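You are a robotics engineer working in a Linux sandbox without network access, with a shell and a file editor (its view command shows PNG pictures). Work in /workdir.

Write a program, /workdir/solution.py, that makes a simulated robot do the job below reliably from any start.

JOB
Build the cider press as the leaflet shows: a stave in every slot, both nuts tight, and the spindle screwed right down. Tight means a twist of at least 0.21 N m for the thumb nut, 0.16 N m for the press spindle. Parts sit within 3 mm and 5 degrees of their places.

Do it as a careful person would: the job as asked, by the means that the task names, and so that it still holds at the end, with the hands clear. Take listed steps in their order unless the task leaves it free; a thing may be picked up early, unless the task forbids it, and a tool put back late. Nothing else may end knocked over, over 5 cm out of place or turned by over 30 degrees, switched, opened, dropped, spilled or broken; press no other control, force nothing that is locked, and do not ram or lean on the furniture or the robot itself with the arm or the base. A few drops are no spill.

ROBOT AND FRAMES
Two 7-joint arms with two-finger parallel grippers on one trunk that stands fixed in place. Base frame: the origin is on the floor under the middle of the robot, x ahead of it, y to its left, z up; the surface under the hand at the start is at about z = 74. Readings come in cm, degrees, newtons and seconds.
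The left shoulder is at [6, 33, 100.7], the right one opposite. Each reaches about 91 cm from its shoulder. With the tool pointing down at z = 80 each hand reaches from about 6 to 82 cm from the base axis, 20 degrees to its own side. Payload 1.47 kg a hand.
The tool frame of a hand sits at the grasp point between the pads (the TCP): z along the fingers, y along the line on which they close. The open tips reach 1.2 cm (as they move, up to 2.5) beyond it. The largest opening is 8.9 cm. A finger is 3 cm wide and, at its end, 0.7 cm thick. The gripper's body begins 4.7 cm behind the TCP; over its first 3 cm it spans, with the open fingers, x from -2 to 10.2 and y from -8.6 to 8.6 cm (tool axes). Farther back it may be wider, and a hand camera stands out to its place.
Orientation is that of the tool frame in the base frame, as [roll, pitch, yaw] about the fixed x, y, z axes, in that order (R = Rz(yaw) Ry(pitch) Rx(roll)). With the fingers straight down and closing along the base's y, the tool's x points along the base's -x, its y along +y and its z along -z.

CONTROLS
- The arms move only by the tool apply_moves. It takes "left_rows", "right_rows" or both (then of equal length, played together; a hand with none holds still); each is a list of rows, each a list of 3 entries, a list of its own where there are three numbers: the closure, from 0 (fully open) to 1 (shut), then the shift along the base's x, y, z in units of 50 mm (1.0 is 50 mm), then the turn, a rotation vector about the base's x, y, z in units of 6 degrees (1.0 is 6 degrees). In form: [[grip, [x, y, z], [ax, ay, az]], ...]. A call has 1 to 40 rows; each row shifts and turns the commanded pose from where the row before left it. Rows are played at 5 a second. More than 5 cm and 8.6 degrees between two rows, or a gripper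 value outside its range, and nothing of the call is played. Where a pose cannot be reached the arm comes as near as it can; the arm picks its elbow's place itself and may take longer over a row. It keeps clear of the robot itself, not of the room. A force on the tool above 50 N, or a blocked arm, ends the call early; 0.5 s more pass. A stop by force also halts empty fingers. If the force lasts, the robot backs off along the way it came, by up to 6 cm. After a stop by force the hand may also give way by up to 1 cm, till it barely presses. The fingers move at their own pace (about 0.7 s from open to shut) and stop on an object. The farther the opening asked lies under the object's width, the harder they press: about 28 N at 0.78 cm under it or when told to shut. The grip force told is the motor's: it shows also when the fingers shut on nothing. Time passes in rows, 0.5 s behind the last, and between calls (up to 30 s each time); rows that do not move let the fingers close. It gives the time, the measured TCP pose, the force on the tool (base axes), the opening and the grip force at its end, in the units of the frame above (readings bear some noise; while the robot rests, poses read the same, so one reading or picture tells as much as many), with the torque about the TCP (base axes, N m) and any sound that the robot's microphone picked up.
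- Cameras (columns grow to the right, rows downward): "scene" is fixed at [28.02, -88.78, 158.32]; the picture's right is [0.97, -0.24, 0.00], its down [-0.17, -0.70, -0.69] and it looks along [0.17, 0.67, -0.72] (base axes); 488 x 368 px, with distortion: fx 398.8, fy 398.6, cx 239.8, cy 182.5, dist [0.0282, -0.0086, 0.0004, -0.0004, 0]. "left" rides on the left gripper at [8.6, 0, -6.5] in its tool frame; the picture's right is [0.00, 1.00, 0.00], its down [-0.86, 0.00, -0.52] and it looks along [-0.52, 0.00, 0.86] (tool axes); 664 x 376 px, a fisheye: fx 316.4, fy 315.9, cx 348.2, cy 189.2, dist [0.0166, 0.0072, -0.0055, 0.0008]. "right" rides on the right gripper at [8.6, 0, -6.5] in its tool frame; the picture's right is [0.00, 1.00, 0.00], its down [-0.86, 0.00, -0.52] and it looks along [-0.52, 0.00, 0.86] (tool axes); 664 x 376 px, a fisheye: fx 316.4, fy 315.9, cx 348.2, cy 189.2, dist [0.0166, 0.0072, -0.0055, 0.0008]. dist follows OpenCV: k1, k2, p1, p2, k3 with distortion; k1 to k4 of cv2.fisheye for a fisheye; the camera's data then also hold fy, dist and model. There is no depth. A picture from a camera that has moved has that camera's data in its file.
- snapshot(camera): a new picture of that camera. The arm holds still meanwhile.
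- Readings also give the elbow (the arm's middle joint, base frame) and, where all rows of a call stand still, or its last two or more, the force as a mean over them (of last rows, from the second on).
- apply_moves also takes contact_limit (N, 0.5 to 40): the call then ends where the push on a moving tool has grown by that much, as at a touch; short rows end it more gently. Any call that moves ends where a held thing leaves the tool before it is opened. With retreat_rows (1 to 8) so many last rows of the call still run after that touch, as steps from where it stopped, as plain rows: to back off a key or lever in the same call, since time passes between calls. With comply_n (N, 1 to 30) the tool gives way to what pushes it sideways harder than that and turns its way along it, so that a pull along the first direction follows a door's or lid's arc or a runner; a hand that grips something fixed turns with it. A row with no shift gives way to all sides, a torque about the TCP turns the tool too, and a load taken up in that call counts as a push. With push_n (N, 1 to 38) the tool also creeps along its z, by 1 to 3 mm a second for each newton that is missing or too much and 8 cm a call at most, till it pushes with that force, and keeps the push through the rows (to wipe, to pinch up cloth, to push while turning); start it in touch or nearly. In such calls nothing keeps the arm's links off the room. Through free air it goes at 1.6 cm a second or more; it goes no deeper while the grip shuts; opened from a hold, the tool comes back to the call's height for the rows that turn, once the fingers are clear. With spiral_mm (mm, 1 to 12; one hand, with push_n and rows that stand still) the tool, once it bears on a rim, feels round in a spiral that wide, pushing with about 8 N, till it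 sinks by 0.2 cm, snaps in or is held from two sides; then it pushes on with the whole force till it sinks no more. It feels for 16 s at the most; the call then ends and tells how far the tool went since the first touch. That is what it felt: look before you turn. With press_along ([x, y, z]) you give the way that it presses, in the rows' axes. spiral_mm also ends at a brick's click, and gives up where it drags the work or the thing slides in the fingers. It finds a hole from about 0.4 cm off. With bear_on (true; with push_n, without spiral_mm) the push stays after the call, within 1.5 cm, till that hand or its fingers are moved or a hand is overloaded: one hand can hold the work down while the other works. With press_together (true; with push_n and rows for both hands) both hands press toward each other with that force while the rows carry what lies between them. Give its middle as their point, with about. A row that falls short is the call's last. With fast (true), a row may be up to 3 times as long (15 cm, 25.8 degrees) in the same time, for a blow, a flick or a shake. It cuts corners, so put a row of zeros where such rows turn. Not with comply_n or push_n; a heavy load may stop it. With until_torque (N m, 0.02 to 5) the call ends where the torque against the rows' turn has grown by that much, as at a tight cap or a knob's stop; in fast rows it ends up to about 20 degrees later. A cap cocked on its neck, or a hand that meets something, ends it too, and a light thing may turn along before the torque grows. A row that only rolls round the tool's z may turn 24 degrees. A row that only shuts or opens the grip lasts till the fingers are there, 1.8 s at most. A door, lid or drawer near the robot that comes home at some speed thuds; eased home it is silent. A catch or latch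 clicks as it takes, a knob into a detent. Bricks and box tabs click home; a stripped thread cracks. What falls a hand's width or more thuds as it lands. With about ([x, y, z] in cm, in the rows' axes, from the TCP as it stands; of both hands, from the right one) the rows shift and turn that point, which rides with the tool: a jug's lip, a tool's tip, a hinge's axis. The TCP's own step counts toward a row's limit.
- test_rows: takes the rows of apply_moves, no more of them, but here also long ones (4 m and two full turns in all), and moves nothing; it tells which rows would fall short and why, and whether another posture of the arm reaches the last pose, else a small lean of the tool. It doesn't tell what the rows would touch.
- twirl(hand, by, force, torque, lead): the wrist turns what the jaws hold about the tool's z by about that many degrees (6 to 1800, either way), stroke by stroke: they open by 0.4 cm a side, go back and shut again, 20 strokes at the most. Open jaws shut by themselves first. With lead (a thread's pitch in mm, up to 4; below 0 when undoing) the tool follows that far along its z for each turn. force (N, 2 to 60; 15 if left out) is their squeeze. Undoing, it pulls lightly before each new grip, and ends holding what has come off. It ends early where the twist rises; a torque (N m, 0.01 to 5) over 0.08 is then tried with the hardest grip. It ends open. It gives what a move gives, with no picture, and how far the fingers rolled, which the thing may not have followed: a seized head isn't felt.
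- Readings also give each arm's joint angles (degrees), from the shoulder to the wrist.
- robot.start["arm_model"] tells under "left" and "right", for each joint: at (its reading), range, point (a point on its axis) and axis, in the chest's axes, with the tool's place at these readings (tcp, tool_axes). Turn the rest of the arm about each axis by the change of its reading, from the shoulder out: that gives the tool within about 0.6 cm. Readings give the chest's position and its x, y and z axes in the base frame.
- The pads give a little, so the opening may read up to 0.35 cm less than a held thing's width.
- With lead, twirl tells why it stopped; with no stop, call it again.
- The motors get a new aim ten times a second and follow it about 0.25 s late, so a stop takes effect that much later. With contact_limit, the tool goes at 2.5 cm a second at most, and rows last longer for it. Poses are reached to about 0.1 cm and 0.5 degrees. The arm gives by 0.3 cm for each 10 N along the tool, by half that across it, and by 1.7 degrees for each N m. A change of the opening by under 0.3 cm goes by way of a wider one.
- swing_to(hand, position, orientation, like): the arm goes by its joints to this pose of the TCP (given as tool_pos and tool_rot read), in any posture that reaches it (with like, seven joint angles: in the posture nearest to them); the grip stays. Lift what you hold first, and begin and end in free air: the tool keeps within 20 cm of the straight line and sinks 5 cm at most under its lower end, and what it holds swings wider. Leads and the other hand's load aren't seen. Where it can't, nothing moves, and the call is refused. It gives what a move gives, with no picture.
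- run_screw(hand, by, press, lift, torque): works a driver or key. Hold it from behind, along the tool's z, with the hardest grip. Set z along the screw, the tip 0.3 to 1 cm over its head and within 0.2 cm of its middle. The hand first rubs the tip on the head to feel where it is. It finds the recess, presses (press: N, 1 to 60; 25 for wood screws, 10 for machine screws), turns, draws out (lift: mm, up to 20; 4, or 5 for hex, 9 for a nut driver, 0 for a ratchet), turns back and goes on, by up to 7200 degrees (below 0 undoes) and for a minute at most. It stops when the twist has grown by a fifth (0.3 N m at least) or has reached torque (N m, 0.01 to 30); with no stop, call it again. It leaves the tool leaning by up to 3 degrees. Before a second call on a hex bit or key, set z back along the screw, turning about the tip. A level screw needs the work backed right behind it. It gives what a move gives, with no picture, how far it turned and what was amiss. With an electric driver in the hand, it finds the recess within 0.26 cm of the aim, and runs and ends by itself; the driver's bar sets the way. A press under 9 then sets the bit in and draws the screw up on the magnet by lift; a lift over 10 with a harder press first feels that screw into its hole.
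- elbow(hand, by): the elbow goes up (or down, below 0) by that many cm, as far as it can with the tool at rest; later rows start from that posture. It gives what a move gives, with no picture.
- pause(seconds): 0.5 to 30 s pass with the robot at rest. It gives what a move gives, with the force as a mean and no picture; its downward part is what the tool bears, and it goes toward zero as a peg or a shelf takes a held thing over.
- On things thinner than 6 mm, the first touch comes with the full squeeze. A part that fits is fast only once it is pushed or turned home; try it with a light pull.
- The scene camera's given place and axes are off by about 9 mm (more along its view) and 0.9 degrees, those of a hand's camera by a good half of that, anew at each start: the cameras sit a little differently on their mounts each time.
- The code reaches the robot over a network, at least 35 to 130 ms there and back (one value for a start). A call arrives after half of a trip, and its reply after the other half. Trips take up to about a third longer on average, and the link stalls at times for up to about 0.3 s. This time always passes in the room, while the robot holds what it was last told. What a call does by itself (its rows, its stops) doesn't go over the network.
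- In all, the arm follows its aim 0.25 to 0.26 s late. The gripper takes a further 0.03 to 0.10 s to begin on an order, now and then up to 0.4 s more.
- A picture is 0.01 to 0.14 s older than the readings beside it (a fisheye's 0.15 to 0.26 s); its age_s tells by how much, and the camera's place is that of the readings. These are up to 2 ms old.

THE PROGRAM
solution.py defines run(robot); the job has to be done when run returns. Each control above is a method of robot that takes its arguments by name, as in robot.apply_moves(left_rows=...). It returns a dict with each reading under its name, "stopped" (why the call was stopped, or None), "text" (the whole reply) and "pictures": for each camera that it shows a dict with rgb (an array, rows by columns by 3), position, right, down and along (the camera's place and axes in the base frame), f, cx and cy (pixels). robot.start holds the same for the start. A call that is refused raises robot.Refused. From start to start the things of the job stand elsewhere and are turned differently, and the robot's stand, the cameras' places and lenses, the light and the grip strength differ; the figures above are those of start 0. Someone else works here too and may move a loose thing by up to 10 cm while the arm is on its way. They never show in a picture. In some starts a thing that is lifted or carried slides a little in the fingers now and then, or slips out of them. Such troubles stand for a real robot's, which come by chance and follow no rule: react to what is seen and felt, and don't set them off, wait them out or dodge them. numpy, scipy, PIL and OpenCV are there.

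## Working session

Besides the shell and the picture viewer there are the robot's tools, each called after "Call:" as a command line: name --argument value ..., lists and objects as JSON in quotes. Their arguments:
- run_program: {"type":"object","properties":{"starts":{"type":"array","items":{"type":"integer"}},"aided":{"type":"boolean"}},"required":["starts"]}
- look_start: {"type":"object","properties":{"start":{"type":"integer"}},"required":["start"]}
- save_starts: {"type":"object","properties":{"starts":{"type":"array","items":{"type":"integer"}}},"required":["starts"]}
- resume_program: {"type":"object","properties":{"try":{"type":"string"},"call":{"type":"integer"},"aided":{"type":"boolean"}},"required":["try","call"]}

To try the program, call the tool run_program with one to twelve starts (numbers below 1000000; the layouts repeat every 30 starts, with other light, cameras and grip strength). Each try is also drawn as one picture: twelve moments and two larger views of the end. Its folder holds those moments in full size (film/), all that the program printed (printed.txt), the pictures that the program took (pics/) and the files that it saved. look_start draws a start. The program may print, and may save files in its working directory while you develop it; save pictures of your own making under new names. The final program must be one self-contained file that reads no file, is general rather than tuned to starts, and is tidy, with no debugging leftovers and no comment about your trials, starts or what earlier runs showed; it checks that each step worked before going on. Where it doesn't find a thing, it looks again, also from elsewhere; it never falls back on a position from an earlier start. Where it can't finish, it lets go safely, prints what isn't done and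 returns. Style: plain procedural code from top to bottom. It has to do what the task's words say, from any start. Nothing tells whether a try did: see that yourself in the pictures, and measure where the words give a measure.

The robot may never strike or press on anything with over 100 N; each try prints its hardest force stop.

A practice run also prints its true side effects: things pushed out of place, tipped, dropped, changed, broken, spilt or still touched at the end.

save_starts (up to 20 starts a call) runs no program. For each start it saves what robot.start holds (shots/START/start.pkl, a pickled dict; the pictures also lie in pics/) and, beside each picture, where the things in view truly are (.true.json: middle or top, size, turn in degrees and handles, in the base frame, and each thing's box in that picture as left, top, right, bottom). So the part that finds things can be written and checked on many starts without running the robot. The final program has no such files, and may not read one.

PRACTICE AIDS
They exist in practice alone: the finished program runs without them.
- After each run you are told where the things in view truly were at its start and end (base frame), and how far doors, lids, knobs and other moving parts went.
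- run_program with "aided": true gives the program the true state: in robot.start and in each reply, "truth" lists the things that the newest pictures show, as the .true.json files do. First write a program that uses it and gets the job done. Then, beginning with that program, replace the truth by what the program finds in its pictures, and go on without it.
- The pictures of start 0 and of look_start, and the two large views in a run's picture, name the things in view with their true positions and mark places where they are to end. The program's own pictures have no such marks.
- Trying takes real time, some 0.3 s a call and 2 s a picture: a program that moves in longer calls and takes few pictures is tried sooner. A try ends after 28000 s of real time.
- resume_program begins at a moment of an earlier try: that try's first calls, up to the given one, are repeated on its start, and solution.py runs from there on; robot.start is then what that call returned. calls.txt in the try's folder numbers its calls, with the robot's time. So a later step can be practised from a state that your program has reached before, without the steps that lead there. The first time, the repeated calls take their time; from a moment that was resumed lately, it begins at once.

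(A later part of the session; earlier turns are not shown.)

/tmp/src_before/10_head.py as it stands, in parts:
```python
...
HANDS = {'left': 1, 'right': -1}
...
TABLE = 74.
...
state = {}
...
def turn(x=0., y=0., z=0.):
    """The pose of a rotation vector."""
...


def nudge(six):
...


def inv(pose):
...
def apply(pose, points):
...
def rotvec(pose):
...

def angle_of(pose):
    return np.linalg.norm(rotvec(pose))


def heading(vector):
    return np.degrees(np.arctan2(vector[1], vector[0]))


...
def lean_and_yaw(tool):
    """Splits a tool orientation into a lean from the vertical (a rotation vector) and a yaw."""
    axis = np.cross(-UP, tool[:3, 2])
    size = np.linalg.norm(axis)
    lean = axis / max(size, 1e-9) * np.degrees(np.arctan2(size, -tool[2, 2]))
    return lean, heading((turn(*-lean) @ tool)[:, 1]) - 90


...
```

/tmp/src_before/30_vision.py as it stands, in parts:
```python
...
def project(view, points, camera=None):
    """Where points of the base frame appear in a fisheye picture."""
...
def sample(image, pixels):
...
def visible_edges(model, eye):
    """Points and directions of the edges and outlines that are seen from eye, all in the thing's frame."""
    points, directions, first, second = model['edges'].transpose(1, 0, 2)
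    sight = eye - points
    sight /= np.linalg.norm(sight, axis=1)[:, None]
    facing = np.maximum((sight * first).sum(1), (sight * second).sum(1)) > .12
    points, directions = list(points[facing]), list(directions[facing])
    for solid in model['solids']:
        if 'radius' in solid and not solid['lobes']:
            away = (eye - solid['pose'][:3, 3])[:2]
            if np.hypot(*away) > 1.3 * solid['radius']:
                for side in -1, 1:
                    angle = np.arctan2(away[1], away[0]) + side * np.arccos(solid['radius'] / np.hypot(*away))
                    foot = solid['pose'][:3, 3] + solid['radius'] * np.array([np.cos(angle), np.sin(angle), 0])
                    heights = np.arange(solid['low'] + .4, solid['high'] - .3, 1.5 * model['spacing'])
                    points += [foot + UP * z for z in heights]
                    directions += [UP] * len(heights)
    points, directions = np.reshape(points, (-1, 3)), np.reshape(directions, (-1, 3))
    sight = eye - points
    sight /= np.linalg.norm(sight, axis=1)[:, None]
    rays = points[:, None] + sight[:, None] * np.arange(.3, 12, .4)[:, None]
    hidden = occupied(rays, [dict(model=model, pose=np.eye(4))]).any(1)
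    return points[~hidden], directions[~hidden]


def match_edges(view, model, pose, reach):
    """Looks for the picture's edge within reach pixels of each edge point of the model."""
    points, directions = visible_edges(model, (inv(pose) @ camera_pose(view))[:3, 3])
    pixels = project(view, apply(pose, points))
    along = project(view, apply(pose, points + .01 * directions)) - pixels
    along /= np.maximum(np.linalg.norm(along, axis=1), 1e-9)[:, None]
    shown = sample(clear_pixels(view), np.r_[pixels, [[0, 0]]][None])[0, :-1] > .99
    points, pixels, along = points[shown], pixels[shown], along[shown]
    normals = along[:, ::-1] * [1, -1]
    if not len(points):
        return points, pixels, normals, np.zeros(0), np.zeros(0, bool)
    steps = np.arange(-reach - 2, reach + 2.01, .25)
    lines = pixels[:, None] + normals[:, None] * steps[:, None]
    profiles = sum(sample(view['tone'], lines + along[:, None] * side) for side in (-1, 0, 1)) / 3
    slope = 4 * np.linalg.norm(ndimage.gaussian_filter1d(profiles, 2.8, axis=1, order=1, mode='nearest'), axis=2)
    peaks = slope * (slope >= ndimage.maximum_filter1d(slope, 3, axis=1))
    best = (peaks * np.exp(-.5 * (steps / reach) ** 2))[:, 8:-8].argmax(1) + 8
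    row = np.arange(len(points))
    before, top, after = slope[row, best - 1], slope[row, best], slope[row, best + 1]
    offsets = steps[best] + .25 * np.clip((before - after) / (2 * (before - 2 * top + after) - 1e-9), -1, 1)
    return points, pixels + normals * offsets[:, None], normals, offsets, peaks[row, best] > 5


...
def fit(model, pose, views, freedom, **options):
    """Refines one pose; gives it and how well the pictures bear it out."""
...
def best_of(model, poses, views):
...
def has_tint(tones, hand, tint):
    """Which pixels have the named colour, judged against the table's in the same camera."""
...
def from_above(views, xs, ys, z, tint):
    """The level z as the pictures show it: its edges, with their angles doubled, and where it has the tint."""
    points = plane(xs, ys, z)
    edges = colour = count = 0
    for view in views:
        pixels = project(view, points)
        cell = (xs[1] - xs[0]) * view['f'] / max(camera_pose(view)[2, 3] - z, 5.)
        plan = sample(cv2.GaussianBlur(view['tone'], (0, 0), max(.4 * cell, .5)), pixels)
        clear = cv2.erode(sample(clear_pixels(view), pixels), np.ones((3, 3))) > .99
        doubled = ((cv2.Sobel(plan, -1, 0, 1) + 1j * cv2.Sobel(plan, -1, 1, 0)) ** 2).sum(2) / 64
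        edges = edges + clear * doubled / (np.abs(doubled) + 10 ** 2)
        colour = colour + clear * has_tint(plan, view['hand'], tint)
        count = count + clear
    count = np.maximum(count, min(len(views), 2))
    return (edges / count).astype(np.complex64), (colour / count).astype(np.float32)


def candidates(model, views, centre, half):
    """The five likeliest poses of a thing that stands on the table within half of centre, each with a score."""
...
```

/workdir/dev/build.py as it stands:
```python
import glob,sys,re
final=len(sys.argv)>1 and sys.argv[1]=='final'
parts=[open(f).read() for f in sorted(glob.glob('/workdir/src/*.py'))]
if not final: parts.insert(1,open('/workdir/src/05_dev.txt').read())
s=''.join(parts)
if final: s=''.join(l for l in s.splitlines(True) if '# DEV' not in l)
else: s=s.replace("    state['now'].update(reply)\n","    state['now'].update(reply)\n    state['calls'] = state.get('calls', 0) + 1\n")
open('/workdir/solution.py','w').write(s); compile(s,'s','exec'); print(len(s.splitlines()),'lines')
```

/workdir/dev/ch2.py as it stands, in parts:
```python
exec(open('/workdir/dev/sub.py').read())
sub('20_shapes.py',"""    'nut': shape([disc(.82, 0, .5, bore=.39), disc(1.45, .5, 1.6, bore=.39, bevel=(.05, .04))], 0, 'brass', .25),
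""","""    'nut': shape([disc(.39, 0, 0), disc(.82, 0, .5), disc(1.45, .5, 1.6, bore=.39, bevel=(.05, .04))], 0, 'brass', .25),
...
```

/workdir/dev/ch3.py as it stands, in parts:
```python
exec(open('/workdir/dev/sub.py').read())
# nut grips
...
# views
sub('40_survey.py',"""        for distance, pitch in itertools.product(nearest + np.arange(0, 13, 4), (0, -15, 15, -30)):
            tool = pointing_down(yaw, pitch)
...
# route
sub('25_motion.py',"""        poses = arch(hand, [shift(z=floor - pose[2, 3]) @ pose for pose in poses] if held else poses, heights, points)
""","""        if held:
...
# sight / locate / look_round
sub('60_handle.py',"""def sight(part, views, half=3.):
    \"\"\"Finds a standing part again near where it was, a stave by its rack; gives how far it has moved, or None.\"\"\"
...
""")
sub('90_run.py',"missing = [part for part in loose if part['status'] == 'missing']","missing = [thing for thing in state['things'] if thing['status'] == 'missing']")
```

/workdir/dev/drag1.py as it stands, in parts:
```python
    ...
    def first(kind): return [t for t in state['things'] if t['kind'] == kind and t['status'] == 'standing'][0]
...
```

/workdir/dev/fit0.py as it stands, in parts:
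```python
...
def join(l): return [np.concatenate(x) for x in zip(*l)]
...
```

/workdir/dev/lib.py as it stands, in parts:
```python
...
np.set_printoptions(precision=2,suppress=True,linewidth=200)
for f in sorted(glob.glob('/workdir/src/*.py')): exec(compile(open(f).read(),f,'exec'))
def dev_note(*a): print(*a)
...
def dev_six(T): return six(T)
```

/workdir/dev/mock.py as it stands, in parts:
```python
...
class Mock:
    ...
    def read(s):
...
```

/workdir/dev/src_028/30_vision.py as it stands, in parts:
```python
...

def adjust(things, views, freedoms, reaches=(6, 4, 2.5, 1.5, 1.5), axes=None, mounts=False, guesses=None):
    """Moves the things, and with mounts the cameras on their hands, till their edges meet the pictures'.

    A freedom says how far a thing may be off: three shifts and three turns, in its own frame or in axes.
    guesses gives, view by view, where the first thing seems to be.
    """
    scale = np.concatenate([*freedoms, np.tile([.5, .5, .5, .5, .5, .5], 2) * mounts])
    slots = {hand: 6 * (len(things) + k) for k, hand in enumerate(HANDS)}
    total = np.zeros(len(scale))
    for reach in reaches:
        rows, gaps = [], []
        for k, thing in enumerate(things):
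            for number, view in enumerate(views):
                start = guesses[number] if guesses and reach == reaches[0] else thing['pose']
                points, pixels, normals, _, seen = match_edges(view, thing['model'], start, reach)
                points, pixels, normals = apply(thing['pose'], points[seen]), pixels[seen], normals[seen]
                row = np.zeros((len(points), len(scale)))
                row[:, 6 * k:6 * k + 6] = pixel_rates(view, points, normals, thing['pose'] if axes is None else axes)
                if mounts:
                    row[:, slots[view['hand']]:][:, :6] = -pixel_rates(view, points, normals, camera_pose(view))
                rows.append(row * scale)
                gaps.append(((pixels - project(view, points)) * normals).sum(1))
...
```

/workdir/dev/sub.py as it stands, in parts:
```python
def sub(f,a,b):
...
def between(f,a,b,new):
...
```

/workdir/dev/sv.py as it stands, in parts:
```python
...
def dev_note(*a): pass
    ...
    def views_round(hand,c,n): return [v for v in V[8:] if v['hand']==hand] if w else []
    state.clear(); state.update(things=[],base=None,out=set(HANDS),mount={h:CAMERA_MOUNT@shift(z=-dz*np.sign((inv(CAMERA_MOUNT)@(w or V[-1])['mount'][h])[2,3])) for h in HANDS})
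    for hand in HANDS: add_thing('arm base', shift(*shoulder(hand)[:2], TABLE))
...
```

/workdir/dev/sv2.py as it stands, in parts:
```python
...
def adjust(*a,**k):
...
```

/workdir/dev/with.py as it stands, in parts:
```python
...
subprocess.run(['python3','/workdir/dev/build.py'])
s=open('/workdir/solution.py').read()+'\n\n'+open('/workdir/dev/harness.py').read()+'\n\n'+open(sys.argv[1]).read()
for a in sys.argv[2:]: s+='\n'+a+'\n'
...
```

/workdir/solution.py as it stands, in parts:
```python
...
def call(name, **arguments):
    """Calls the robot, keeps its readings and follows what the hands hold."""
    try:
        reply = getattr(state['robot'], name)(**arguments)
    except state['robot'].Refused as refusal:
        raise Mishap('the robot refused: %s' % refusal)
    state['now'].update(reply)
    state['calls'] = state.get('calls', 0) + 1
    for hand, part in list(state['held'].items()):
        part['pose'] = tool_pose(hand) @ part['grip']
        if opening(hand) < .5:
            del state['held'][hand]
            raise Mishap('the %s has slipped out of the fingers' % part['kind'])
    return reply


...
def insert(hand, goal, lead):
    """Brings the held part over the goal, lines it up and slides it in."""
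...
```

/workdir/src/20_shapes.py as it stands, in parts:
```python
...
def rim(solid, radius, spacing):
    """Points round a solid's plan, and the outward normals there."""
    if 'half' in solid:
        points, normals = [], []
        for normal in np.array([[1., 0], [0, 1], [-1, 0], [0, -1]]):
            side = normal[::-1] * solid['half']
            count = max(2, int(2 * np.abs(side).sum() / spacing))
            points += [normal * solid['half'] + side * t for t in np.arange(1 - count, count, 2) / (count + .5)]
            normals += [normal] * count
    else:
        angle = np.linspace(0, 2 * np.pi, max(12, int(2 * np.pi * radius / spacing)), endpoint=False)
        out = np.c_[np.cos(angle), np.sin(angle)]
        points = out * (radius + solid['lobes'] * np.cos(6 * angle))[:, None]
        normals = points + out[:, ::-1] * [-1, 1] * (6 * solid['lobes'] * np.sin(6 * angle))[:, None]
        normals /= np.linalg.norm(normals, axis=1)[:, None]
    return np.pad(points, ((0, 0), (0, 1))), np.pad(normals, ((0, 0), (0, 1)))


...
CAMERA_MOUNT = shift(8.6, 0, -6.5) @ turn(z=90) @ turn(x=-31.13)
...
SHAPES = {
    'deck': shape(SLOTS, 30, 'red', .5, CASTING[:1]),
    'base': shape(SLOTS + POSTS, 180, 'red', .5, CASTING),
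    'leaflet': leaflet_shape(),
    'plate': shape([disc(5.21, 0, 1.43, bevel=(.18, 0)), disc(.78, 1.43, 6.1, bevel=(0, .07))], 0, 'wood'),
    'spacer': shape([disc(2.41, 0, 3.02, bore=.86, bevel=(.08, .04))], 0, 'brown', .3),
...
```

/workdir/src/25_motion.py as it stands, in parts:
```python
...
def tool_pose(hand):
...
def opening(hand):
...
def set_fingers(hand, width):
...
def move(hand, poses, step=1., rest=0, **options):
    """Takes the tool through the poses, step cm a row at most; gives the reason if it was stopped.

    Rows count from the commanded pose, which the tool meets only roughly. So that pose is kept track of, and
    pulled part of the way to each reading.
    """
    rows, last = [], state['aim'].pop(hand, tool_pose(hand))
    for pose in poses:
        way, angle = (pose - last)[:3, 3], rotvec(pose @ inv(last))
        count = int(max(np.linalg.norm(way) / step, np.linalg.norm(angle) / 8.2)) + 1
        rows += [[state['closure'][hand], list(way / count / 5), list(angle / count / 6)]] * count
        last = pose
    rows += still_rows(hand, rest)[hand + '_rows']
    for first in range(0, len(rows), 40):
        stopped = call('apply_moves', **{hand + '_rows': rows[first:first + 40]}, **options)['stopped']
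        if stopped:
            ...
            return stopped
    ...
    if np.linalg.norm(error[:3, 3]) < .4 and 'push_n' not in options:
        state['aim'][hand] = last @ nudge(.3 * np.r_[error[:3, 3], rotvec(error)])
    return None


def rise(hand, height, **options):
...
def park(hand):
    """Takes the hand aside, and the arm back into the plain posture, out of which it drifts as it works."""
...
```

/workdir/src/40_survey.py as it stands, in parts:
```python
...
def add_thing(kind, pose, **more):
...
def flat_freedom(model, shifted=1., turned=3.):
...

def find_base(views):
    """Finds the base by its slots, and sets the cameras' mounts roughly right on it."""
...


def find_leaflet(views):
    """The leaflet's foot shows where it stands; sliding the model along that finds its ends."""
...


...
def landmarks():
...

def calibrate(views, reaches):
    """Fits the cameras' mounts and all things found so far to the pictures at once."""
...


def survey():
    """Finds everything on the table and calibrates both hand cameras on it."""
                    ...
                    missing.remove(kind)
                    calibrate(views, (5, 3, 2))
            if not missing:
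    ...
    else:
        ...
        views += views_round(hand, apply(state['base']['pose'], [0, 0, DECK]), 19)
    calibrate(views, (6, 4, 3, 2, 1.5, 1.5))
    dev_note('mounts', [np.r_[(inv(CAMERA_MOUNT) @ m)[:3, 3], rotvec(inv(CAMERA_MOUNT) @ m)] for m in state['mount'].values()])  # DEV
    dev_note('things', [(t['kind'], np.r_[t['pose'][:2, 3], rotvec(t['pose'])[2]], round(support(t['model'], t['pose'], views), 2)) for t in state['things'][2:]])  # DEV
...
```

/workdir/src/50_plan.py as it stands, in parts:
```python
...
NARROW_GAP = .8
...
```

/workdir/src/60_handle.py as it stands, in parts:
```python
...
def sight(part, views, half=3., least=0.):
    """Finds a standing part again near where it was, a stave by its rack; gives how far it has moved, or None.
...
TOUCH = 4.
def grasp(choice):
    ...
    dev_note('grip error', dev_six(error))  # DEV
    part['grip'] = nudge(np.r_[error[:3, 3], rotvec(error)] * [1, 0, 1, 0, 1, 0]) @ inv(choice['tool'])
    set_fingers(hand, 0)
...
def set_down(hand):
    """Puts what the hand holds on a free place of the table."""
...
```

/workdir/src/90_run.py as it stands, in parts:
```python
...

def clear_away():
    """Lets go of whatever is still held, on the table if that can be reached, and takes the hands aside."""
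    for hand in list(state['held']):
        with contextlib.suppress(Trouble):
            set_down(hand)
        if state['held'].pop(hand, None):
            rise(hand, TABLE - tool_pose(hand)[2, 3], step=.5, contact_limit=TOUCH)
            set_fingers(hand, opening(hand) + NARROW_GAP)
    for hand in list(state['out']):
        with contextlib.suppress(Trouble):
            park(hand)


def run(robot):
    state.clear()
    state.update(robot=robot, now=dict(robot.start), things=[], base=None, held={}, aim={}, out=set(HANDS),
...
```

```bash
cd /workdir; pkill -f sv.py; cat dev/sub.py; python3 - <<'E'
exec(open('/workdir/dev/sub.py').read())
sub('30_vision.py','''    guesses gives, view by view, where the first thing seems to be.
    """
    scale = np.concatenate([*freedoms, np.tile([.5, .5, .5, .5, .5, .5], 2) * mounts])
    slots = {hand: 6 * (len(things) + k) for k, hand in enumerate(HANDS)}
    total = np.zeros(len(scale))
''','''    errors gives, view by view, how the things seem to be displaced at first.
    """
    scale = np.concatenate([*freedoms, np.full(12, .5 * mounts)])
    slots = {hand: 6 * (len(things) + k) for k, hand in enumerate(HANDS)}
    total = np.zeros(len(scale))
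    total[-12:] = np.concatenate([six_of(inv(CAMERA_MOUNT) @ state['mount'][hand]) / .5 for hand in HANDS])
''')
sub('30_vision.py','mounts=False, guesses=None):','mounts=False, errors=None):')
sub('30_vision.py',"start = guesses[number] if guesses and reach == reaches[0] else thing['pose']","start = errors[number] @ thing['pose'] if errors and reach == reaches[0] else thing['pose']")
sub('10_head.py','''def angle_of(pose):''','''def six_of(pose):
    return np.r_[pose[:3, 3], rotvec(pose)]


def angle_of(pose):''')
sub('25_motion.py',"nudge(.3 * np.r_[error[:3, 3], rotvec(error)])","nudge(.3 * six_of(error))")
sub('60_handle.py',"nudge(np.r_[error[:3, 3], rotvec(error)] * [1, 0, 1, 0, 1, 0])","nudge(six_of(error) * [1, 0, 1, 0, 1, 0])")
between('40_survey.py','def find_base(views):','def find_leaflet(views):','''def calibrate_roughly(things, views):
    """Sets the cameras' mounts roughly right by where the slots, the first thing, seem to be in each picture alone.

    False unless both cameras show them.
    """
    model, pose, showing, errors = SHAPES['deck'], things[0]['pose'], [], []
    for view in views:
        likely = candidates(model, [view], pose[:2, 3], (2.5, 2.5))[:3]
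        seen, borne = max((fit(model, at, [view], [1, 1, 1, 0, 0, 3]) for _, at in likely), key=lambda pair: pair[1])
        dev_note('   deck', view['hand'], round(borne, 2), dev_six(seen))  # DEV
        if borne > .6:
            showing.append(view)
            errors.append(seen @ turn(z=30 * round(rotvec(inv(seen) @ pose)[2] / 30)) @ inv(pose))
    if {view['hand'] for view in showing} != set(HANDS):
        return False
    calibrate(things, showing, (2.5, 4, 3, 2, 1.5), errors)
    return True


def find_base(views):
    """Finds the base by its slots, and its turn by its posts."""
    deck = dict(model=SHAPES['deck'], pose=candidates(SHAPES['deck'], views, (58, 0), (32, 35))[0][1])
    if not calibrate_roughly([deck], views):
        return None
    poses = [deck['pose'] @ turn(z=yaw) for yaw in range(-90, 90, 30)]
    return add_thing('base', best_of(SHAPES['base'], poses, views))


''')
between('40_survey.py','def calibrate(views, reaches):','def survey():','')
sub('40_survey.py','def calibrate_roughly(things, views):','''def calibrate(things, views, reaches, errors=None):
    """Fits the cameras' mounts and these things to the pictures at once."""
    adjust(things, views, [flat_freedom(thing['model']) for thing in things], reaches, mounts=True, errors=errors)


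def calibrate_roughly(things, views):''')
sub('40_survey.py',"calibrate(views, (5, 3, 2))","calibrate(landmarks(), views, (5, 3, 2))")
sub('40_survey.py',"    calibrate(views, (6, 4, 3, 2, 1.5, 1.5))\n","    calibrate_roughly(landmarks(), views)\n    calibrate(landmarks(), views, (4, 3, 2, 1.5, 1.5))\n")
E
OMP_NUM_THREADS=1 timeout 400 python3 dev/sv2.py 0 runs/031_start240 | grep -v candidate > /tmp/a.txt &
OMP_NUM_THREADS=1 timeout 400 python3 dev/sv2.py .8 runs/031_start263 | grep -v candidate > /tmp/b.txt; wait; cut -c1-420 /tmp/a.txt | grep -v '^find'; cut -c1-420 /tmp/b.txt| grep -v '^find'
```

```text
def sub(f,a,b):
    f='/workdir/src/'+f; s=open(f).read(); assert s.count(a)==1,(f,a,s.count(a)); open(f,'w').write(s.replace(a,b))
def between(f,a,b,new):
    f='/workdir/src/'+f; s=open(f).read(); assert s.count(a)==1,(f,a,s.count(a)); i=s.index(a); j=s.index(b,i); open(f,'w').write(s[:i]+new+s[j:])
true mounts [array([-0.06, -0.42, -0.79,  0.11, -0.32, -0.1 ]), array([ 0.84, -0.06,  0.09, -0.77, -0.11, -0.37])]
   deck left 0.9 [ 52.84 -10.13  73.6    0.     0.     0.13]
   deck left 0.88 [ 52.88 -10.08  73.65   0.     0.     0.06]
   deck left 0.94 [ 52.91 -10.12  73.44   0.     0.    -0.08]
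   deck left 0.97 [ 52.88 -10.18  73.33   0.     0.    -0.03]
   deck right 0.92 [54.04 -9.15 74.11  0.    0.   -0.11]
   deck right 0.97 [54.   -8.86 73.65  0.    0.   -0.14]
   deck right 0.47 [55.23 -7.61 73.39  0.    0.   16.62]
   deck right 0.99 [53.91 -9.17 74.18  0.    0.   -0.39]
   mount err [array([-0.32,  0.33, -0.02, -0.06, -0.11,  0.  ]), array([-0.48,  0.36,  0.04,  0.19, -0.04,  0.05])] n views 7 [53.2 -9.5 74.   0.   0.   0. ]
   mount err [array([-0.39,  0.35, -0.  , -0.01, -0.09,  0.01]), array([-0.52,  0.25,  0.02,  0.12, -0.02,  0.01])] n views 8 [53.23 -9.46 74.    0.    0.    0.  ]
   mount err [array([-0.42,  0.31, -0.  , -0.04, -0.09,  0.01]), array([-0.52,  0.2 , -0.01,  0.05, -0.05,  0.02])] n views 8 [53.24 -9.43 74.    0.    0.   -0.01]
   mount err [array([-0.45,  0.34,  0.01, -0.07, -0.04,  0.03]), array([-0.56,  0.23, -0.02,  0.01, -0.02,  0.02])] n views 8 [53.18 -9.43 74.    0.    0.   -0.01]
   mount err [array([-0.43,  0.38, -0.02, -0.02, -0.07,  0.  ]), array([-0.56,  0.22, -0.03,  0.02, -0.02,  0.02])] n views 8 [53.2  -9.43 74.    0.    0.    0.  ]
   mount err [array([-0.45,  0.37, -0.03, -0.  , -0.07, -0.  ]), array([-0.55,  0.22, -0.03,  0.06, -0.02,  0.01])] n views 8 [53.22 -9.43 74.    0.    0.    0.  ]
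   mount err [array([-0.47,  0.39, -0.02,  0.01, -0.03,  0.01]), array([-0.56,  0.23, -0.03,  0.06, -0.02,  0.02])] n views 8 [53.21 -9.43 74.    0.    0.    0.  ]
   mount err [array([-0.48,  0.39, -0.02,  0.01, -0.03,  0.01]), array([-0.56,  0.23, -0.03,  0.06, -0.02,  0.02])] n views 8 [53.21 -9.43 74.    0.    0.   -0.  ]
   mount err [array([-0.48,  0.38, -0.03,  0.01, -0.04,  0.01]), array([-0.56,  0.23, -0.03,  0.07, -0.02,  0.02])] n views 8 [53.22 -9.42 74.    0.    0.   -0.  ]
   mount err [array([-0.48,  0.38, -0.03,  0.02, -0.04,  0.01]), array([-0.56,  0.22, -0.03,  0.07, -0.03,  0.02])] n views 8 [53.22 -9.41 74.    0.    0.   -0.  ]
   mount err [array([-0.49,  0.38, -0.02,  0.03, -0.04,  0.01]), array([-0.57,  0.22, -0.03,  0.07, -0.02,  0.02])] n views 8 [53.23 -9.41 74.    0.    0.   -0.  ]
   mount err [array([-0.49,  0.37, -0.02,  0.03, -0.03,  0.01]), array([-0.56,  0.21, -0.03,  0.07, -0.03,  0.02])] n views 8 [53.23 -9.41 74.    0.    0.   -0.  ]
   deck left 0.91 [53.24 -9.5  74.01  0.    0.    0.09]
   deck left 0.87 [53.2  -9.53 73.94  0.    0.    0.12]
   deck left 0.95 [53.23 -9.4  73.99  0.    0.    0.01]
   deck left 0.97 [53.25 -9.43 73.97  0.    0.   -0.02]
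   deck right 0.91 [53.21 -9.38 74.    0.    0.   -0.01]
   deck right 0.97 [53.22 -9.31 73.94  0.    0.   -0.01]
   deck right 0.42 [52.2  -7.01 74.33  0.    0.   -1.22]
   deck right 0.99 [53.26 -9.42 74.04  0.    0.   -0.02]
   deck left 0.99 [ 53.88 -10.45  74.21   0.     0.    -0.07]
   deck left 1.0 [54.06 -9.85 74.25  0.    0.    0.02]
   deck left 0.99 [53.61 -9.44 74.22  0.    0.    0.02]
   deck left 0.99 [53.03 -9.64 74.22  0.    0.   -0.03]
   deck left 1.0 [ 52.98 -10.27  74.22   0.     0.    -0.03]
   deck right 0.99 [54.08 -9.99 74.13  0.    0.   -0.09]
   deck right 1.0 [53.74 -9.46 74.15  0.    0.   -0.03]
   deck right 1.0 [53.12 -9.55 74.13  0.    0.   -0.05]
   deck right 1.0 [ 52.94 -10.18  74.14   0.     0.    -0.03]
   deck right 1.0 [ 53.39 -10.57  74.16   0.     0.    -0.08]
   mount err [array([ 0., -0.,  0.,  0., -0.,  0.]), array([-0.  ,  0.  ,  0.  ,  0.01,  0.  , -0.  ])] n views 17 [ 53.5  -10.    74.     0.     0.     0.02]
   mount err [array([-0., -0.,  0.,  0.,  0.,  0.]), array([-0.,  0., -0.,  0.,  0., -0.])] n views 18 [ 53.5  -10.    74.     0.     0.     0.01]
mounts [array([-0.06, -0.42, -0.79,  0.11, -0.32, -0.1 ]), array([ 0.84, -0.06,  0.09, -0.77, -0.11, -0.37])]
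things [('base', array([ 53.5 , -10.  ,   0.01]), 0.9), ('leaflet', array([ 76.83, -12.79,   1.51]), 0.18), ('rack', array([ 42.61,  14.46, -77.56]), 0.78), ('rack', array([ 44.17, -33.92, -82.83]), 0.75), ('beam', array([ 67.57,  39.48, -86.49]), 0.91), ('hoop', array([62.34, 14.97, -0.5 ]), 0.91), ('plate', array([ 49.91, -53.93,  -0.5 ]), 0.94), ('spindle', array([ 65.17, -33.22,  -4.97]), 0.81), ('spacer', array(
[('base', array([ 53.5 , -10.  ,   0.01])), ('leaflet', array([ 76.83, -12.79,   1.51])), ('rack', array([ 42.61,  14.46, -77.57])), ('rack', array([ 44.17, -33.92, -82.83])), ('beam', array([ 67.57,  39.48, -86.49])), ('hoop', array([62.34, 14.97, -0.5 ])), ('plate', array([ 49.91, -53.93,  -0.5 ])), ('spindle', array([ 65.17, -33.22,  -4.97])), ('spacer', array([ 56.66, -28.29,  -0.5 ])), ('thrust block', array([ 3
true mounts [array([ 0.17, -0.05,  1.03, -0.16, -0.22,  0.14]), array([-0.38, -0.07, -0.03, -0.25,  0.4 , -0.25])]
   deck left 0.94 [48.79 -0.15 75.89  0.    0.    0.13]
   deck left 0.92 [48.6  -0.33 75.69  0.    0.    0.15]
   deck left 0.95 [48.53 -0.1  75.62  0.    0.    0.16]
   deck left 0.96 [48.7  -0.01 75.83  0.    0.    0.12]
   deck right 0.93 [48.78 -0.06 73.45  0.    0.   -0.14]
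   deck right 0.92 [48.65  0.15 73.28  0.    0.   -0.1 ]
   deck right 0.85 [48.59  0.01 73.14  0.    0.   -0.06]
   deck right 0.96 [48.66 -0.02 73.19  0.    0.   -0.32]
   mount err [array([ 0.11, -0.13,  0.03,  0.04, -0.04,  0.02]), array([ 0.21,  0.06,  0.08,  0.17, -0.11,  0.08])] n views 8 [48.63 -0.09 74.    0.    0.   -0.03]
   mount err [array([ 0.12, -0.09,  0.08, -0.03,  0.02,  0.05]), array([ 0.14,  0.04,  0.03,  0.05, -0.03,  0.01])] n views 8 [48.52 -0.1  74.    0.    0.   -0.05]
   mount err [array([ 0.17, -0.09, -0.02, -0.05, -0.11,  0.02]), array([ 0.15,  0.01,  0.01,  0.02, -0.05,  0.02])] n views 8 [48.52 -0.08 74.    0.    0.   -0.04]
   mount err [array([ 0.17, -0.13,  0.01, -0.08, -0.02,  0.04]), array([ 0.17,  0.01,  0.01,  0.01, -0.03,  0.03])] n views 8 [48.52 -0.13 74.    0.    0.   -0.05]
   mount err [array([ 0.2 , -0.1 ,  0.  , -0.05, -0.03,  0.03]), array([ 0.19,  0.03, -0.  ,  0.01, -0.02,  0.02])] n views 8 [48.51 -0.17 74.    0.    0.   -0.04]
   mount err [array([ 0.22, -0.08, -0.02, -0.01, -0.04,  0.03]), array([ 0.24,  0.08, -0.  ,  0.07, -0.05,  0.02])] n views 8 [48.51 -0.19 74.    0.    0.   -0.04]
   mount err [array([ 0.23, -0.08, -0.02, -0.01, -0.03,  0.04]), array([ 0.24,  0.08, -0.01,  0.08, -0.04,  0.02])] n views 8 [48.51 -0.2  74.    0.    0.   -0.04]
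   mount err [array([ 0.24, -0.09, -0.02, -0.01, -0.03,  0.04]), array([ 0.24,  0.09, -0.01,  0.09, -0.03,  0.02])] n views 8 [48.51 -0.21 74.    0.    0.   -0.04]
   mount err [array([ 0.24, -0.1 , -0.02, -0.01, -0.04,  0.04]), array([ 0.24,  0.09, -0.01,  0.1 , -0.03,  0.03])] n views 8 [48.52 -0.2  74.    0.    0.   -0.04]
   mount err [array([ 0.24, -0.11, -0.02, -0.02, -0.04,  0.04]), array([ 0.24,  0.08, -0.01,  0.09, -0.03,  0.03])] n views 8 [48.52 -0.2  74.    0.    0.   -0.05]
   mount err [array([ 0.25, -0.09, -0.03, -0.01, -0.05,  0.04]), array([ 0.25,  0.07, -0.01,  0.08, -0.03,  0.03])] n views 8 [48.52 -0.21 74.    0.    0.   -0.04]
   mount err [array([ 0.27, -0.08, -0.02,  0.  , -0.04,  0.04]), array([ 0.25,  0.08, -0.01,  0.08, -0.02,  0.03])] n views 8 [48.51 -0.23 74.    0.    0.   -0.04]
   deck left 0.94 [48.53 -0.33 73.94  0.    0.    0.01]
   deck left 0.92 [48.47 -0.31 73.95  0.    0.    0.08]
   deck left 0.98 [48.43 -0.24 73.91  0.    0.    0.05]
   deck left 0.97 [48.55 -0.23 74.    0.    0.   -0.06]
   deck right 0.94 [48.55 -0.08 73.88  0.    0.    0.04]
   deck right 0.92 [48.36  0.01 73.79  0.    0.   -0.01]
   deck right 0.79 [48.41 -0.2  73.79  0.    0.    0.08]
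   deck right 0.97 [48.55 -0.17 73.91  0.    0.   -0.09]
   deck left 1.0 [48.35  0.23 73.98  0.    0.   -0.11]
   deck left 1.0 [48.25 -0.01 73.98  0.    0.   -0.04]
   deck left 0.99 [48.43 -0.24 73.97  0.    0.   -0.01]
   deck left 0.99 [48.69 -0.22 73.97  0.    0.   -0.07]
   deck left 1.0 [48.76  0.07 73.99  0.    0.   -0.01]
   deck right 1.0 [48.27  0.03 74.04  0.    0.   -0.08]
   deck right 0.98 [48.34 -0.22 74.05  0.    0.   -0.03]
   deck right 0.92 [48.63 -0.25 74.05  0.    0.   -0.01]
   deck right 1.0 [48.75  0.02 74.06  0.    0.   -0.08]
   deck right 0.99 [48.6   0.22 74.05  0.    0.   -0.08]
   mount err [array([ 0.,  0.,  0.,  0., -0.,  0.]), array([ 0., -0.,  0., -0., -0.,  0.])] n views 18 [48.5  -0.01 74.    0.    0.   -0.01]
   mount err [array([ 0.,  0., -0.,  0., -0.,  0.]), array([ 0., -0.,  0., -0., -0.,  0.])] n views 18 [48.5  -0.01 74.    0.    0.   -0.01]
mounts [array([ 0.17, -0.05,  1.03, -0.15, -0.22,  0.14]), array([-0.38, -0.07, -0.03, -0.25,  0.4 , -0.25])]
things [('base', array([48.5 , -0.01, -0.01]), 0.9), ('leaflet', array([72.5 ,  2.08, -4.15]), 0.48), ('rack', array([ 44.34,  24.28, -78.52]), 0.76), ('rack', array([ 39.1 , -16.16, -86.83]), 0.72), ('beam', array([46.44, 41.78, -1.18]), 0.87), ('hoop', array([61.02, 17.98, -0.5 ]), 0.92), ('plate', array([ 54.11, -16.32,  -0.5 ]), 0.89), ('spindle', array([ 61.98, -49.85,  25.57]), 0.84), ('spacer', array([ 59.74, 
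[('base', array([48.5 , -0.01, -0.  ])), ('leaflet', array([72.45,  2.15, -4.17])), ('rack', array([ 44.34,  24.28, -78.52])), ('rack', array([ 39.1 , -16.16, -86.83])), ('beam', array([46.44, 41.78, -1.18])), ('hoop', array([61.02, 17.98, -0.5 ])), ('plate', array([ 54.11, -16.32,  -0.5 ])), ('spindle', array([ 61.98, -49.85,  25.52])), ('spacer', array([ 59.74, -25.97,  -0.5 ])), ('thrust block', array([ 73.68, -28
```

```bash
cd /workdir
python3 - <<'E'
s=open('/workdir/dev/sv.py').read()
s=s.replace("[h])[2,3])) for h in HANDS})","[h])[2,3]))@nudge(np.random.normal(size=6)*[.3,.3,0,.3,.3,.3]*(dz>0)) for h in HANDS})")
open('/workdir/dev/sv.py','w').write(s)
E
ls -d runs/028_* runs/029_* runs/031_* | wc -l
cp -r src /tmp/src_snap
R=$(ls -d runs/031_* runs/028_* runs/029_* runs/030_*); A=$(echo "$R" | awk 'NR%2==0'); B=$(echo "$R" | awk 'NR%2==1')
(OMP_NUM_THREADS=1 nohup python3 dev/sv.py .5 $A > /tmp/sa.txt 2>&1 &) ; (OMP_NUM_THREADS=1 nohup python3 dev/sv.py .5 $B > /tmp/sb.txt 2>&1 &)
sleep 5; python3 dev/build.py final; awk 'length>120{print FILENAME": "FNR": "length}' solution.py; python3 -m pyflakes solution.py 2>&1 | head; python3 -m pycodestyle --max-line-length=120 solution.py 2>&1 | head -20; grep -n "^# ---" -B3 solution.py | head -80
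```

```text
36
1561 lines
python3.13: No module named pyflakes
python3.13: No module named pycodestyle
29-    """A step did not work, but may be tried again."""
30-
31-
32:# ---------------------------------------------------------------- poses
--
102-    return min(64.2 - span, span - 23.)
103-
104-
105:# ---------------------------------------------------------------- shapes
--
295-# What is seen of a part from above once it is in the press.
296-IN_PRESS = dict(SHAPES, stave=upper_part(SHAPES['stave'], 8.6), spindle=upper_part(SHAPES['spindle'], 6.4))
297-
298:# ---------------------------------------------------------------- room to move
--
409-    return best[:-1:2] + [best[-1], end]
410-
411-
412:# ---------------------------------------------------------------- moving
--
511-        park(hand)
512-    state['out'].add(hand)
513-
514:# ---------------------------------------------------------------- seeing
--
736-    return [(best[i, j], shift(xs[i + margin], ys[j + margin], TABLE) @ turn(z=yaws[turned[i, j]])) for i, j in peaks]
737-
738-
739:# ---------------------------------------------------------------- seeing a part that lies anyhow
--
820-            if occupied(apply(pose, body), known).mean() < .5]
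821-
822-
823:# ---------------------------------------------------------------- finding things
--
962-
963-
964-
965:# ---------------------------------------------------------------- choosing grips
--
1196-    return next(filter(None, map(plan_stopover, others)), None)
1197-
1198-
1199:# ---------------------------------------------------------------- keeping track of parts
--
1302-    return np.hypot(*error[:2]) < slack and -2 < error[2] < .4 and part['pose'][2, 2] > np.cos(np.radians(5))
1303-
1304-
1305:# ---------------------------------------------------------------- handling parts
--
1446-    part['pose'] = shift(*way) @ part['pose']
1447-
1448-
1449:# ---------------------------------------------------------------- screwing
--
1478-    raise Trouble('the %s does not come tight' % kind)
1479-
1480-
1481:# ---------------------------------------------------------------- the job
```

```bash
cd /workdir; cat > dev/build.py <<'E'
import glob,sys,re
final=len(sys.argv)>1 and sys.argv[1]=='final'
parts=[open(f).read() for f in sorted(glob.glob('/workdir/src/*.py'))]
if not final: parts.insert(1,open('/workdir/src/05_dev.txt').read())
s='\n\n\n'.join(p.strip('\n') for p in parts)+'\n'
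if final: s=''.join(l for l in s.splitlines(True) if '# DEV' not in l)
else: s=s.replace("    state['now'].update(reply)\n","    state['now'].update(reply)\n    state['calls'] = state.get('calls', 0) + 1\n")
open('/workdir/solution.py','w').write(s); compile(s,'s','exec'); print(len(s.splitlines()),'lines')
E
cat > dev/lint.py <<'E'
import ast,re,builtins,symtable
s=open('/workdir/solution.py').read(); t=ast.parse(s)
top={}
for n in t.body:
    if isinstance(n,(ast.FunctionDef,ast.ClassDef)): top[n.name]=n
    elif isinstance(n,ast.Assign):
        for x in ast.walk(n.targets[0]):
            if isinstance(x,ast.Name): top[x.id]=n
    elif isinstance(n,(ast.Import,ast.ImportFrom)):
        for a in n.names: top[a.asname or a.name]=n
loads=[n.id for n in ast.walk(t) if isinstance(n,ast.Name) and isinstance(n.ctx,ast.Load)]
print('unused top',[k for k in top if k not in loads])
def walk(tab):
    for sym in tab.get_symbols():
        if sym.is_global() and sym.is_referenced() and sym.get_name() not in top and not hasattr(builtins,sym.get_name()): print('UNDEFINED',tab.get_name(),sym.get_name())
    for c in tab.get_children(): walk(c)
walk(symtable.symtable(s,'s','exec'))
for f in t.body:
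    if isinstance(f,ast.FunctionDef):
        st={n.id for n in ast.walk(f) if isinstance(n,ast.Name) and isinstance(n.ctx,ast.Store)}|{a.arg for a in f.args.args}
        ld={n.id for n in ast.walk(f) if isinstance(n,ast.Name) and isinstance(n.ctx,ast.Load)}
        if st-ld-{'_'}: print('unused local',f.name,st-ld-{'_'})
        if st&set(top): print('shadow',f.name,st&set(top))
print('long',[i+1 for i,l in enumerate(s.splitlines()) if len(l)>120],'dev' in s.lower(), '\n\n\n\n' in s)
E
python3 dev/build.py final; python3 dev/lint.py; sleep 400; cat /tmp/sa.txt /tmp/sb.txt
```

```text
1562 lines
unused top ['run']
UNDEFINED top y
UNDEFINED top x
UNDEFINED top k
UNDEFINED top side
UNDEFINED top radius
UNDEFINED top low
UNDEFINED top high
UNDEFINED top yaw
UNDEFINED top z
shadow visible_edges {'sight'}
shadow from_above {'plan'}
long [] False False
028_start154 [0] 12 worst 0.08 least support 0.72 [0.59, -0.82] 66s
028_start158 [0] 12 worst 0.08 least support 0.81 [1.4, 0.33] 59s
028_start162 [0] 12 worst 0.11 least support 0.66 [-0.25, -0.45] 71s
028_start164 [0] 12 worst 0.05 least support 0.76 [0.2, 0.26] 77s
028_start166 [0] 12 worst 0.07 least support 0.75 [0.66, -0.33] 83s
028_start153 [0] 12 worst 0.09 least support 0.81 [-0.14, -0.05] 65s
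028_start156 [0] 12 worst 0.1 least support 0.77 [-1.17, 0.73] 59s
028_start159 [0] 12 worst 0.06 least support 0.81 [0.0, 0.07] 70s
028_start163 [0] 12 worst 0.12 least support 0.76 [-0.48, 0.81] 72s
028_start165 [0] 12 worst 0.15 least support 0.77 [-0.37, 0.2] 85s
```

```bash
cd /workdir; python3 - <<'E'
exec(open('/workdir/dev/sub.py').read())
sub('30_vision.py','''    sight = eye - points
    sight /= np.linalg.norm(sight, axis=1)[:, None]
    facing = np.maximum((sight * first).sum(1), (sight * second).sum(1)) > .12
''','''    to_eye = unit(eye - points)
    facing = np.maximum((to_eye * first).sum(1), (to_eye * second).sum(1)) > .12
''')
sub('30_vision.py','''    sight = eye - points
    sight /= np.linalg.norm(sight, axis=1)[:, None]
    rays = points[:, None] + sight[:, None] * np.arange(.3, 12, .4)[:, None]
''','''    rays = points[:, None] + unit(eye - points)[:, None] * np.arange(.3, 12, .4)[:, None]
''')
sub('30_vision.py','''    along = project(view, apply(pose, points + .01 * directions)) - pixels
    along /= np.maximum(np.linalg.norm(along, axis=1), 1e-9)[:, None]
''','''    along = unit(project(view, apply(pose, points + .01 * directions)) - pixels)
''')
sub('20_shapes.py','''        normals = points + out[:, ::-1] * [-1, 1] * (6 * solid['lobes'] * np.sin(6 * angle))[:, None]
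        normals /= np.linalg.norm(normals, axis=1)[:, None]
''','''        normals = unit(points + out[:, ::-1] * [-1, 1] * (6 * solid['lobes'] * np.sin(6 * angle))[:, None])
''')
sub('10_head.py','''def heading(vector):''','''def unit(vectors):
    return vectors / np.maximum(np.linalg.norm(vectors, axis=-1, keepdims=True), 1e-9)


def heading(vector):''')
sub('10_head.py','''    size = np.linalg.norm(axis)
    lean = axis / max(size, 1e-9) * np.degrees(np.arctan2(size, -tool[2, 2]))
''','''    lean = unit(axis) * np.degrees(np.arctan2(np.linalg.norm(axis), -tool[2, 2]))
''')
sub('30_vision.py',"plan = sample(cv2.GaussianBlur","level = sample(cv2.GaussianBlur")
sub('30_vision.py',"((cv2.Sobel(plan, -1, 0, 1) + 1j * cv2.Sobel(plan, -1, 1, 0))","((cv2.Sobel(level, -1, 0, 1) + 1j * cv2.Sobel(level, -1, 1, 0))")
sub('30_vision.py',"has_tint(plan, view","has_tint(level, view")
between('90_run.py','def clear_away():','def run(robot):','''def clear_away():
    """Lets go of whatever is still held, on the table if that can be reached, and takes the hands aside."""
    for hand in list(state['held']):
        with contextlib.suppress(Trouble):
            set_down(hand)
        if state['held'].pop(hand, None):
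            with contextlib.suppress(Trouble):
                rise(hand, TABLE - tool_pose(hand)[2, 3], step=.5, contact_limit=TOUCH)
                set_fingers(hand, opening(hand) + NARROW_GAP)
    for hand in list(state['out']):
        with contextlib.suppress(Trouble):
            park(hand)


''')
E
sleep 560; cat /tmp/sa.txt /tmp/sb.txt | grep -v ^028
```

```text
029_start181 [0] 12 worst 0.04 least support 0.76 [0.1, 0.12] 81s
029_start198 [0] 12 worst 0.06 least support 0.80 [0.13, 0.61] 63s
029_start201 [0] 12 worst 0.06 least support 0.79 [-0.12, -1.13] 74s
029_start204 [0] 12 worst 0.07 least support 0.77 [-1.26, -0.6] 65s
029_start206 [0] 12 worst 0.06 least support 0.78 [0.59, -0.38] 71s
029_start209 [0] 12 worst 0.08 least support 0.77 [-0.16, 0.82] 52s
030_start211 [0] 12 worst 0.04 least support 0.79 [0.11, 0.13] 68s
031_start240 [0] 12 worst 0.01 least support 0.83 [-0.79, 0.09] 73s
029_start180 [0] 12 worst 0.11 least support 0.80 [0.33, -0.2] 81s
029_start182 [0] 12 worst 0.11 least support 0.81 [0.73, -0.55] 66s
029_start199 [0] 12 worst 0.05 least support 0.84 [0.15, -0.68] 74s
029_start203 [0] 12 worst 0.06 least support 0.81 [0.61, -0.54] 68s
029_start205 [0] 12 worst 0.11 least support 0.79 [-0.77, 0.2] 71s
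029_start207 [0] 12 worst 0.04 least support 0.82 [0.75, -0.68] 56s
030_start210 [0] 12 worst 0.14 least support 0.81 [0.15, -0.77] 66s
030_start212 [0] 12 worst 0.12 least support 0.81 [-0.56, -1.2] 70s
```

```bash
cd /workdir; sleep 300; cat /tmp/sa.txt /tmp/sb.txt | grep -v '^028_start1[56]' | sort; pgrep -f sv.py
```

```text
028_start170 [0] 12 worst 0.07 least support 0.78 [0.41, -0.17] 76s
028_start172 [0] 12 worst 0.05 least support 0.80 [0.31, -0.47] 74s
029_start180 [0] 12 worst 0.11 least support 0.80 [0.33, -0.2] 81s
029_start181 [0] 12 worst 0.04 least support 0.76 [0.1, 0.12] 81s
029_start182 [0] 12 worst 0.11 least support 0.81 [0.73, -0.55] 66s
029_start198 [0] 12 worst 0.06 least support 0.80 [0.13, 0.61] 63s
029_start199 [0] 12 worst 0.05 least support 0.84 [0.15, -0.68] 74s
029_start201 [0] 12 worst 0.06 least support 0.79 [-0.12, -1.13] 74s
029_start203 [0] 12 worst 0.06 least support 0.81 [0.61, -0.54] 68s
029_start204 [0] 12 worst 0.07 least support 0.77 [-1.26, -0.6] 65s
029_start205 [0] 12 worst 0.11 least support 0.79 [-0.77, 0.2] 71s
029_start206 [0] 12 worst 0.06 least support 0.78 [0.59, -0.38] 71s
029_start207 [0] 12 worst 0.04 least support 0.82 [0.75, -0.68] 56s
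029_start209 [0] 12 worst 0.08 least support 0.77 [-0.16, 0.82] 52s
030_start210 [0] 12 worst 0.14 least support 0.81 [0.15, -0.77] 66s
030_start211 [0] 12 worst 0.04 least support 0.79 [0.11, 0.13] 68s
030_start212 [0] 12 worst 0.12 least support 0.81 [-0.56, -1.2] 70s
031_start240 [0] 12 worst 0.01 least support 0.83 [-0.79, 0.09] 73s
031_start241 [0] 12 worst 0.02 least support 0.81 [0.68, 0.27] 82s
031_start242 [0] 12 worst 0.01 least support 0.82 [-0.13, -0.57] 82s
031_start258 [0] 12 worst 0.01 least support 0.76 [0.92, -0.24] 62s
031_start259 [0] 12 worst 0.0 least support 0.77 [-0.15, -0.05] 63s
031_start261 [0] 12 worst 0.0 least support 0.77 [-0.24, 0.43] 70s
031_start263 [0] 12 worst 0.0 least support 0.81 [1.03, -0.03] 70s
031_start264 [0] 12 worst 0.01 least support 0.76 [0.26, -0.17] 70s
031_start265 [0] 12 worst 0.01 least support 0.81 [-1.28, 0.26] 71s
11522
11524
```

```bash
cd /workdir; sleep 60; grep -E '26[679]' /tmp/sa.txt /tmp/sb.txt; pkill -f sv.py; python3 dev/build.py; cat dev/mock.py | head -40; OMP_NUM_THREADS=1 timeout 500 python3 dev/mock.py runs/031_start240 2>&1 | tail -5
```

```text
/tmp/sa.txt:031_start267 [0] 12 worst 0.01 least support 0.81 [0.91, -0.53] 84s
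/tmp/sb.txt:031_start266 [0] 12 worst 0 least support 0.78 [-0.42, 1.39] 74s
1639 lines
exec(open('/workdir/dev/lib.py').read())
class Mock:
    Refused=KeyError
    def __init__(s): s.T={h:shift(26,50*HANDS[h],112)@pointing_down(130*HANDS[h]) for h in HANDS}; s.c=dict.fromkeys(HANDS,1.); s.worst=99; s.u=[999,0]; s.paths=[]; s.rows=0
    def read(s):
        r={'stopped':None}
        for h,T in s.T.items():
            r[h+'_tool_pos']=T[:3,3].copy(); r[h+'_tool_rot']=Rotation.from_matrix(T[:3,:3]).as_euler('xyz',degrees=True); r[h+'_gripper_width']=8.9*(1-s.c[h]); r[h+'_joint angles']=[0]*6+[wrist_roll(h,T)-180]
        return r
    def apply_moves(s,**k):
        for h in HANDS:
            for c,p,w in k.get(h+'_rows',[]):
                T=s.T[h]; s.c[h]=c; N=turn(*(6*np.array(w)))@T; N[:3,3]=T[:3,3]+5*np.array(p); s.T[h]=N; s.rows+=1
                s.worst=min(s.worst,spare_reach(h,N)); u=wrist_roll(h,N); s.u=[min(s.u[0],u),max(s.u[1],u)]
                if h in state['held']: s.paths[-1].append((N@state['held'][h]['grip'])[:3,3])
        return s.read()
    def swing_to(s,**k): return s.read()
def goals(b):
    G=[('plate',shift(z=DECK)),('spacer',shift(z=6.2)),('thrust block',shift(z=9.2))]
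    S=[turn(z=30*k)@shift(6,0,3)@turn(z=90) for k in range(12)]
    G+=[('stave',p) for p in sorted(S,key=lambda p:-(b@p)[0,3])]
    G+=[('hoop',shift(z=11.55)),('beam',turn(z=90)@shift(z=15)),('nut',shift(0,POST,18)),('nut',shift(0,-POST,18)),('spindle',shift(z=14.2))]
    return [(k,b@p) for k,p in G]
ims=[]
for f in sys.argv[1:]:
    set_world(pickle.load(open(f+'/world.pkl','rb'))); m=Mock(); state.update(robot=m,now=m.read(),out=set(),aim={})
    b=state['base']['pose']; out=[]; t0=time.time(); H=height_map(0.)
    for kind,g in goals(b):
      for rep in range(3):
        parts=[t for t in state['things'] if t['kind']==kind and t['status']!='installed']
        p=choose(parts,g)
        if p is None: out.append(kind+':NONE'); parts[0].update(pose=g,status='installed'); break
        h,part=p['hand'],p['part']; err=''
        try:
            use(h); set_fingers(h,p['width']+p['gap']); tool=part['pose']@p['turned']@p['tool']
            travel(h,shift(z=HOVER)@tool); move(h,[tool]); set_fingers(h,p['width']); part['grip']=inv(p['tool']); state['held'][h]=part; m.paths.append([])
            travel(h,shift(z=p['lead']+1.5)@p['goal']@p['tool'])
        except Trouble as e: err='!'+str(e)
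        move(h,[p['goal']@p['tool']]); state['held'].clear(); part.update(pose=p['goal']); rise(h,4)
        pitch=np.degrees(np.arcsin(-p['tool'][2,0]))
joints left [0, 0, 0, 0, 0, 0, -0.14478563067888217]
   parked [0, 0, 0, 0, 0, 0, -0.14478563067888217]
joints right [0, 0, 0, 0, 0, 0, 4.750610877807162]
joints right [0, 0, 0, 0, 0, 0, 25.828137019675665]
runs/031_start240 pl:r0/1.8 sp:r0/0.9 th:l-20/2.9 st:r0/0.9 st:r0/1.5 st:r0/1.6 st:r0/1.5 st:r0/1.5 st:r-36/5.3 st:r-36/5.3 st:r0/1.8 st:l0/2.1 st:r0/2.0 st:l0/2.0 st:r0/2.0 ho:r0/0.6 be:l0/1.5 nu:l0/0.7 nu:l-10/2.3 sp:r0/1.0 reach 0.8 [ 52. 269.] 48 s 356 s rows
```

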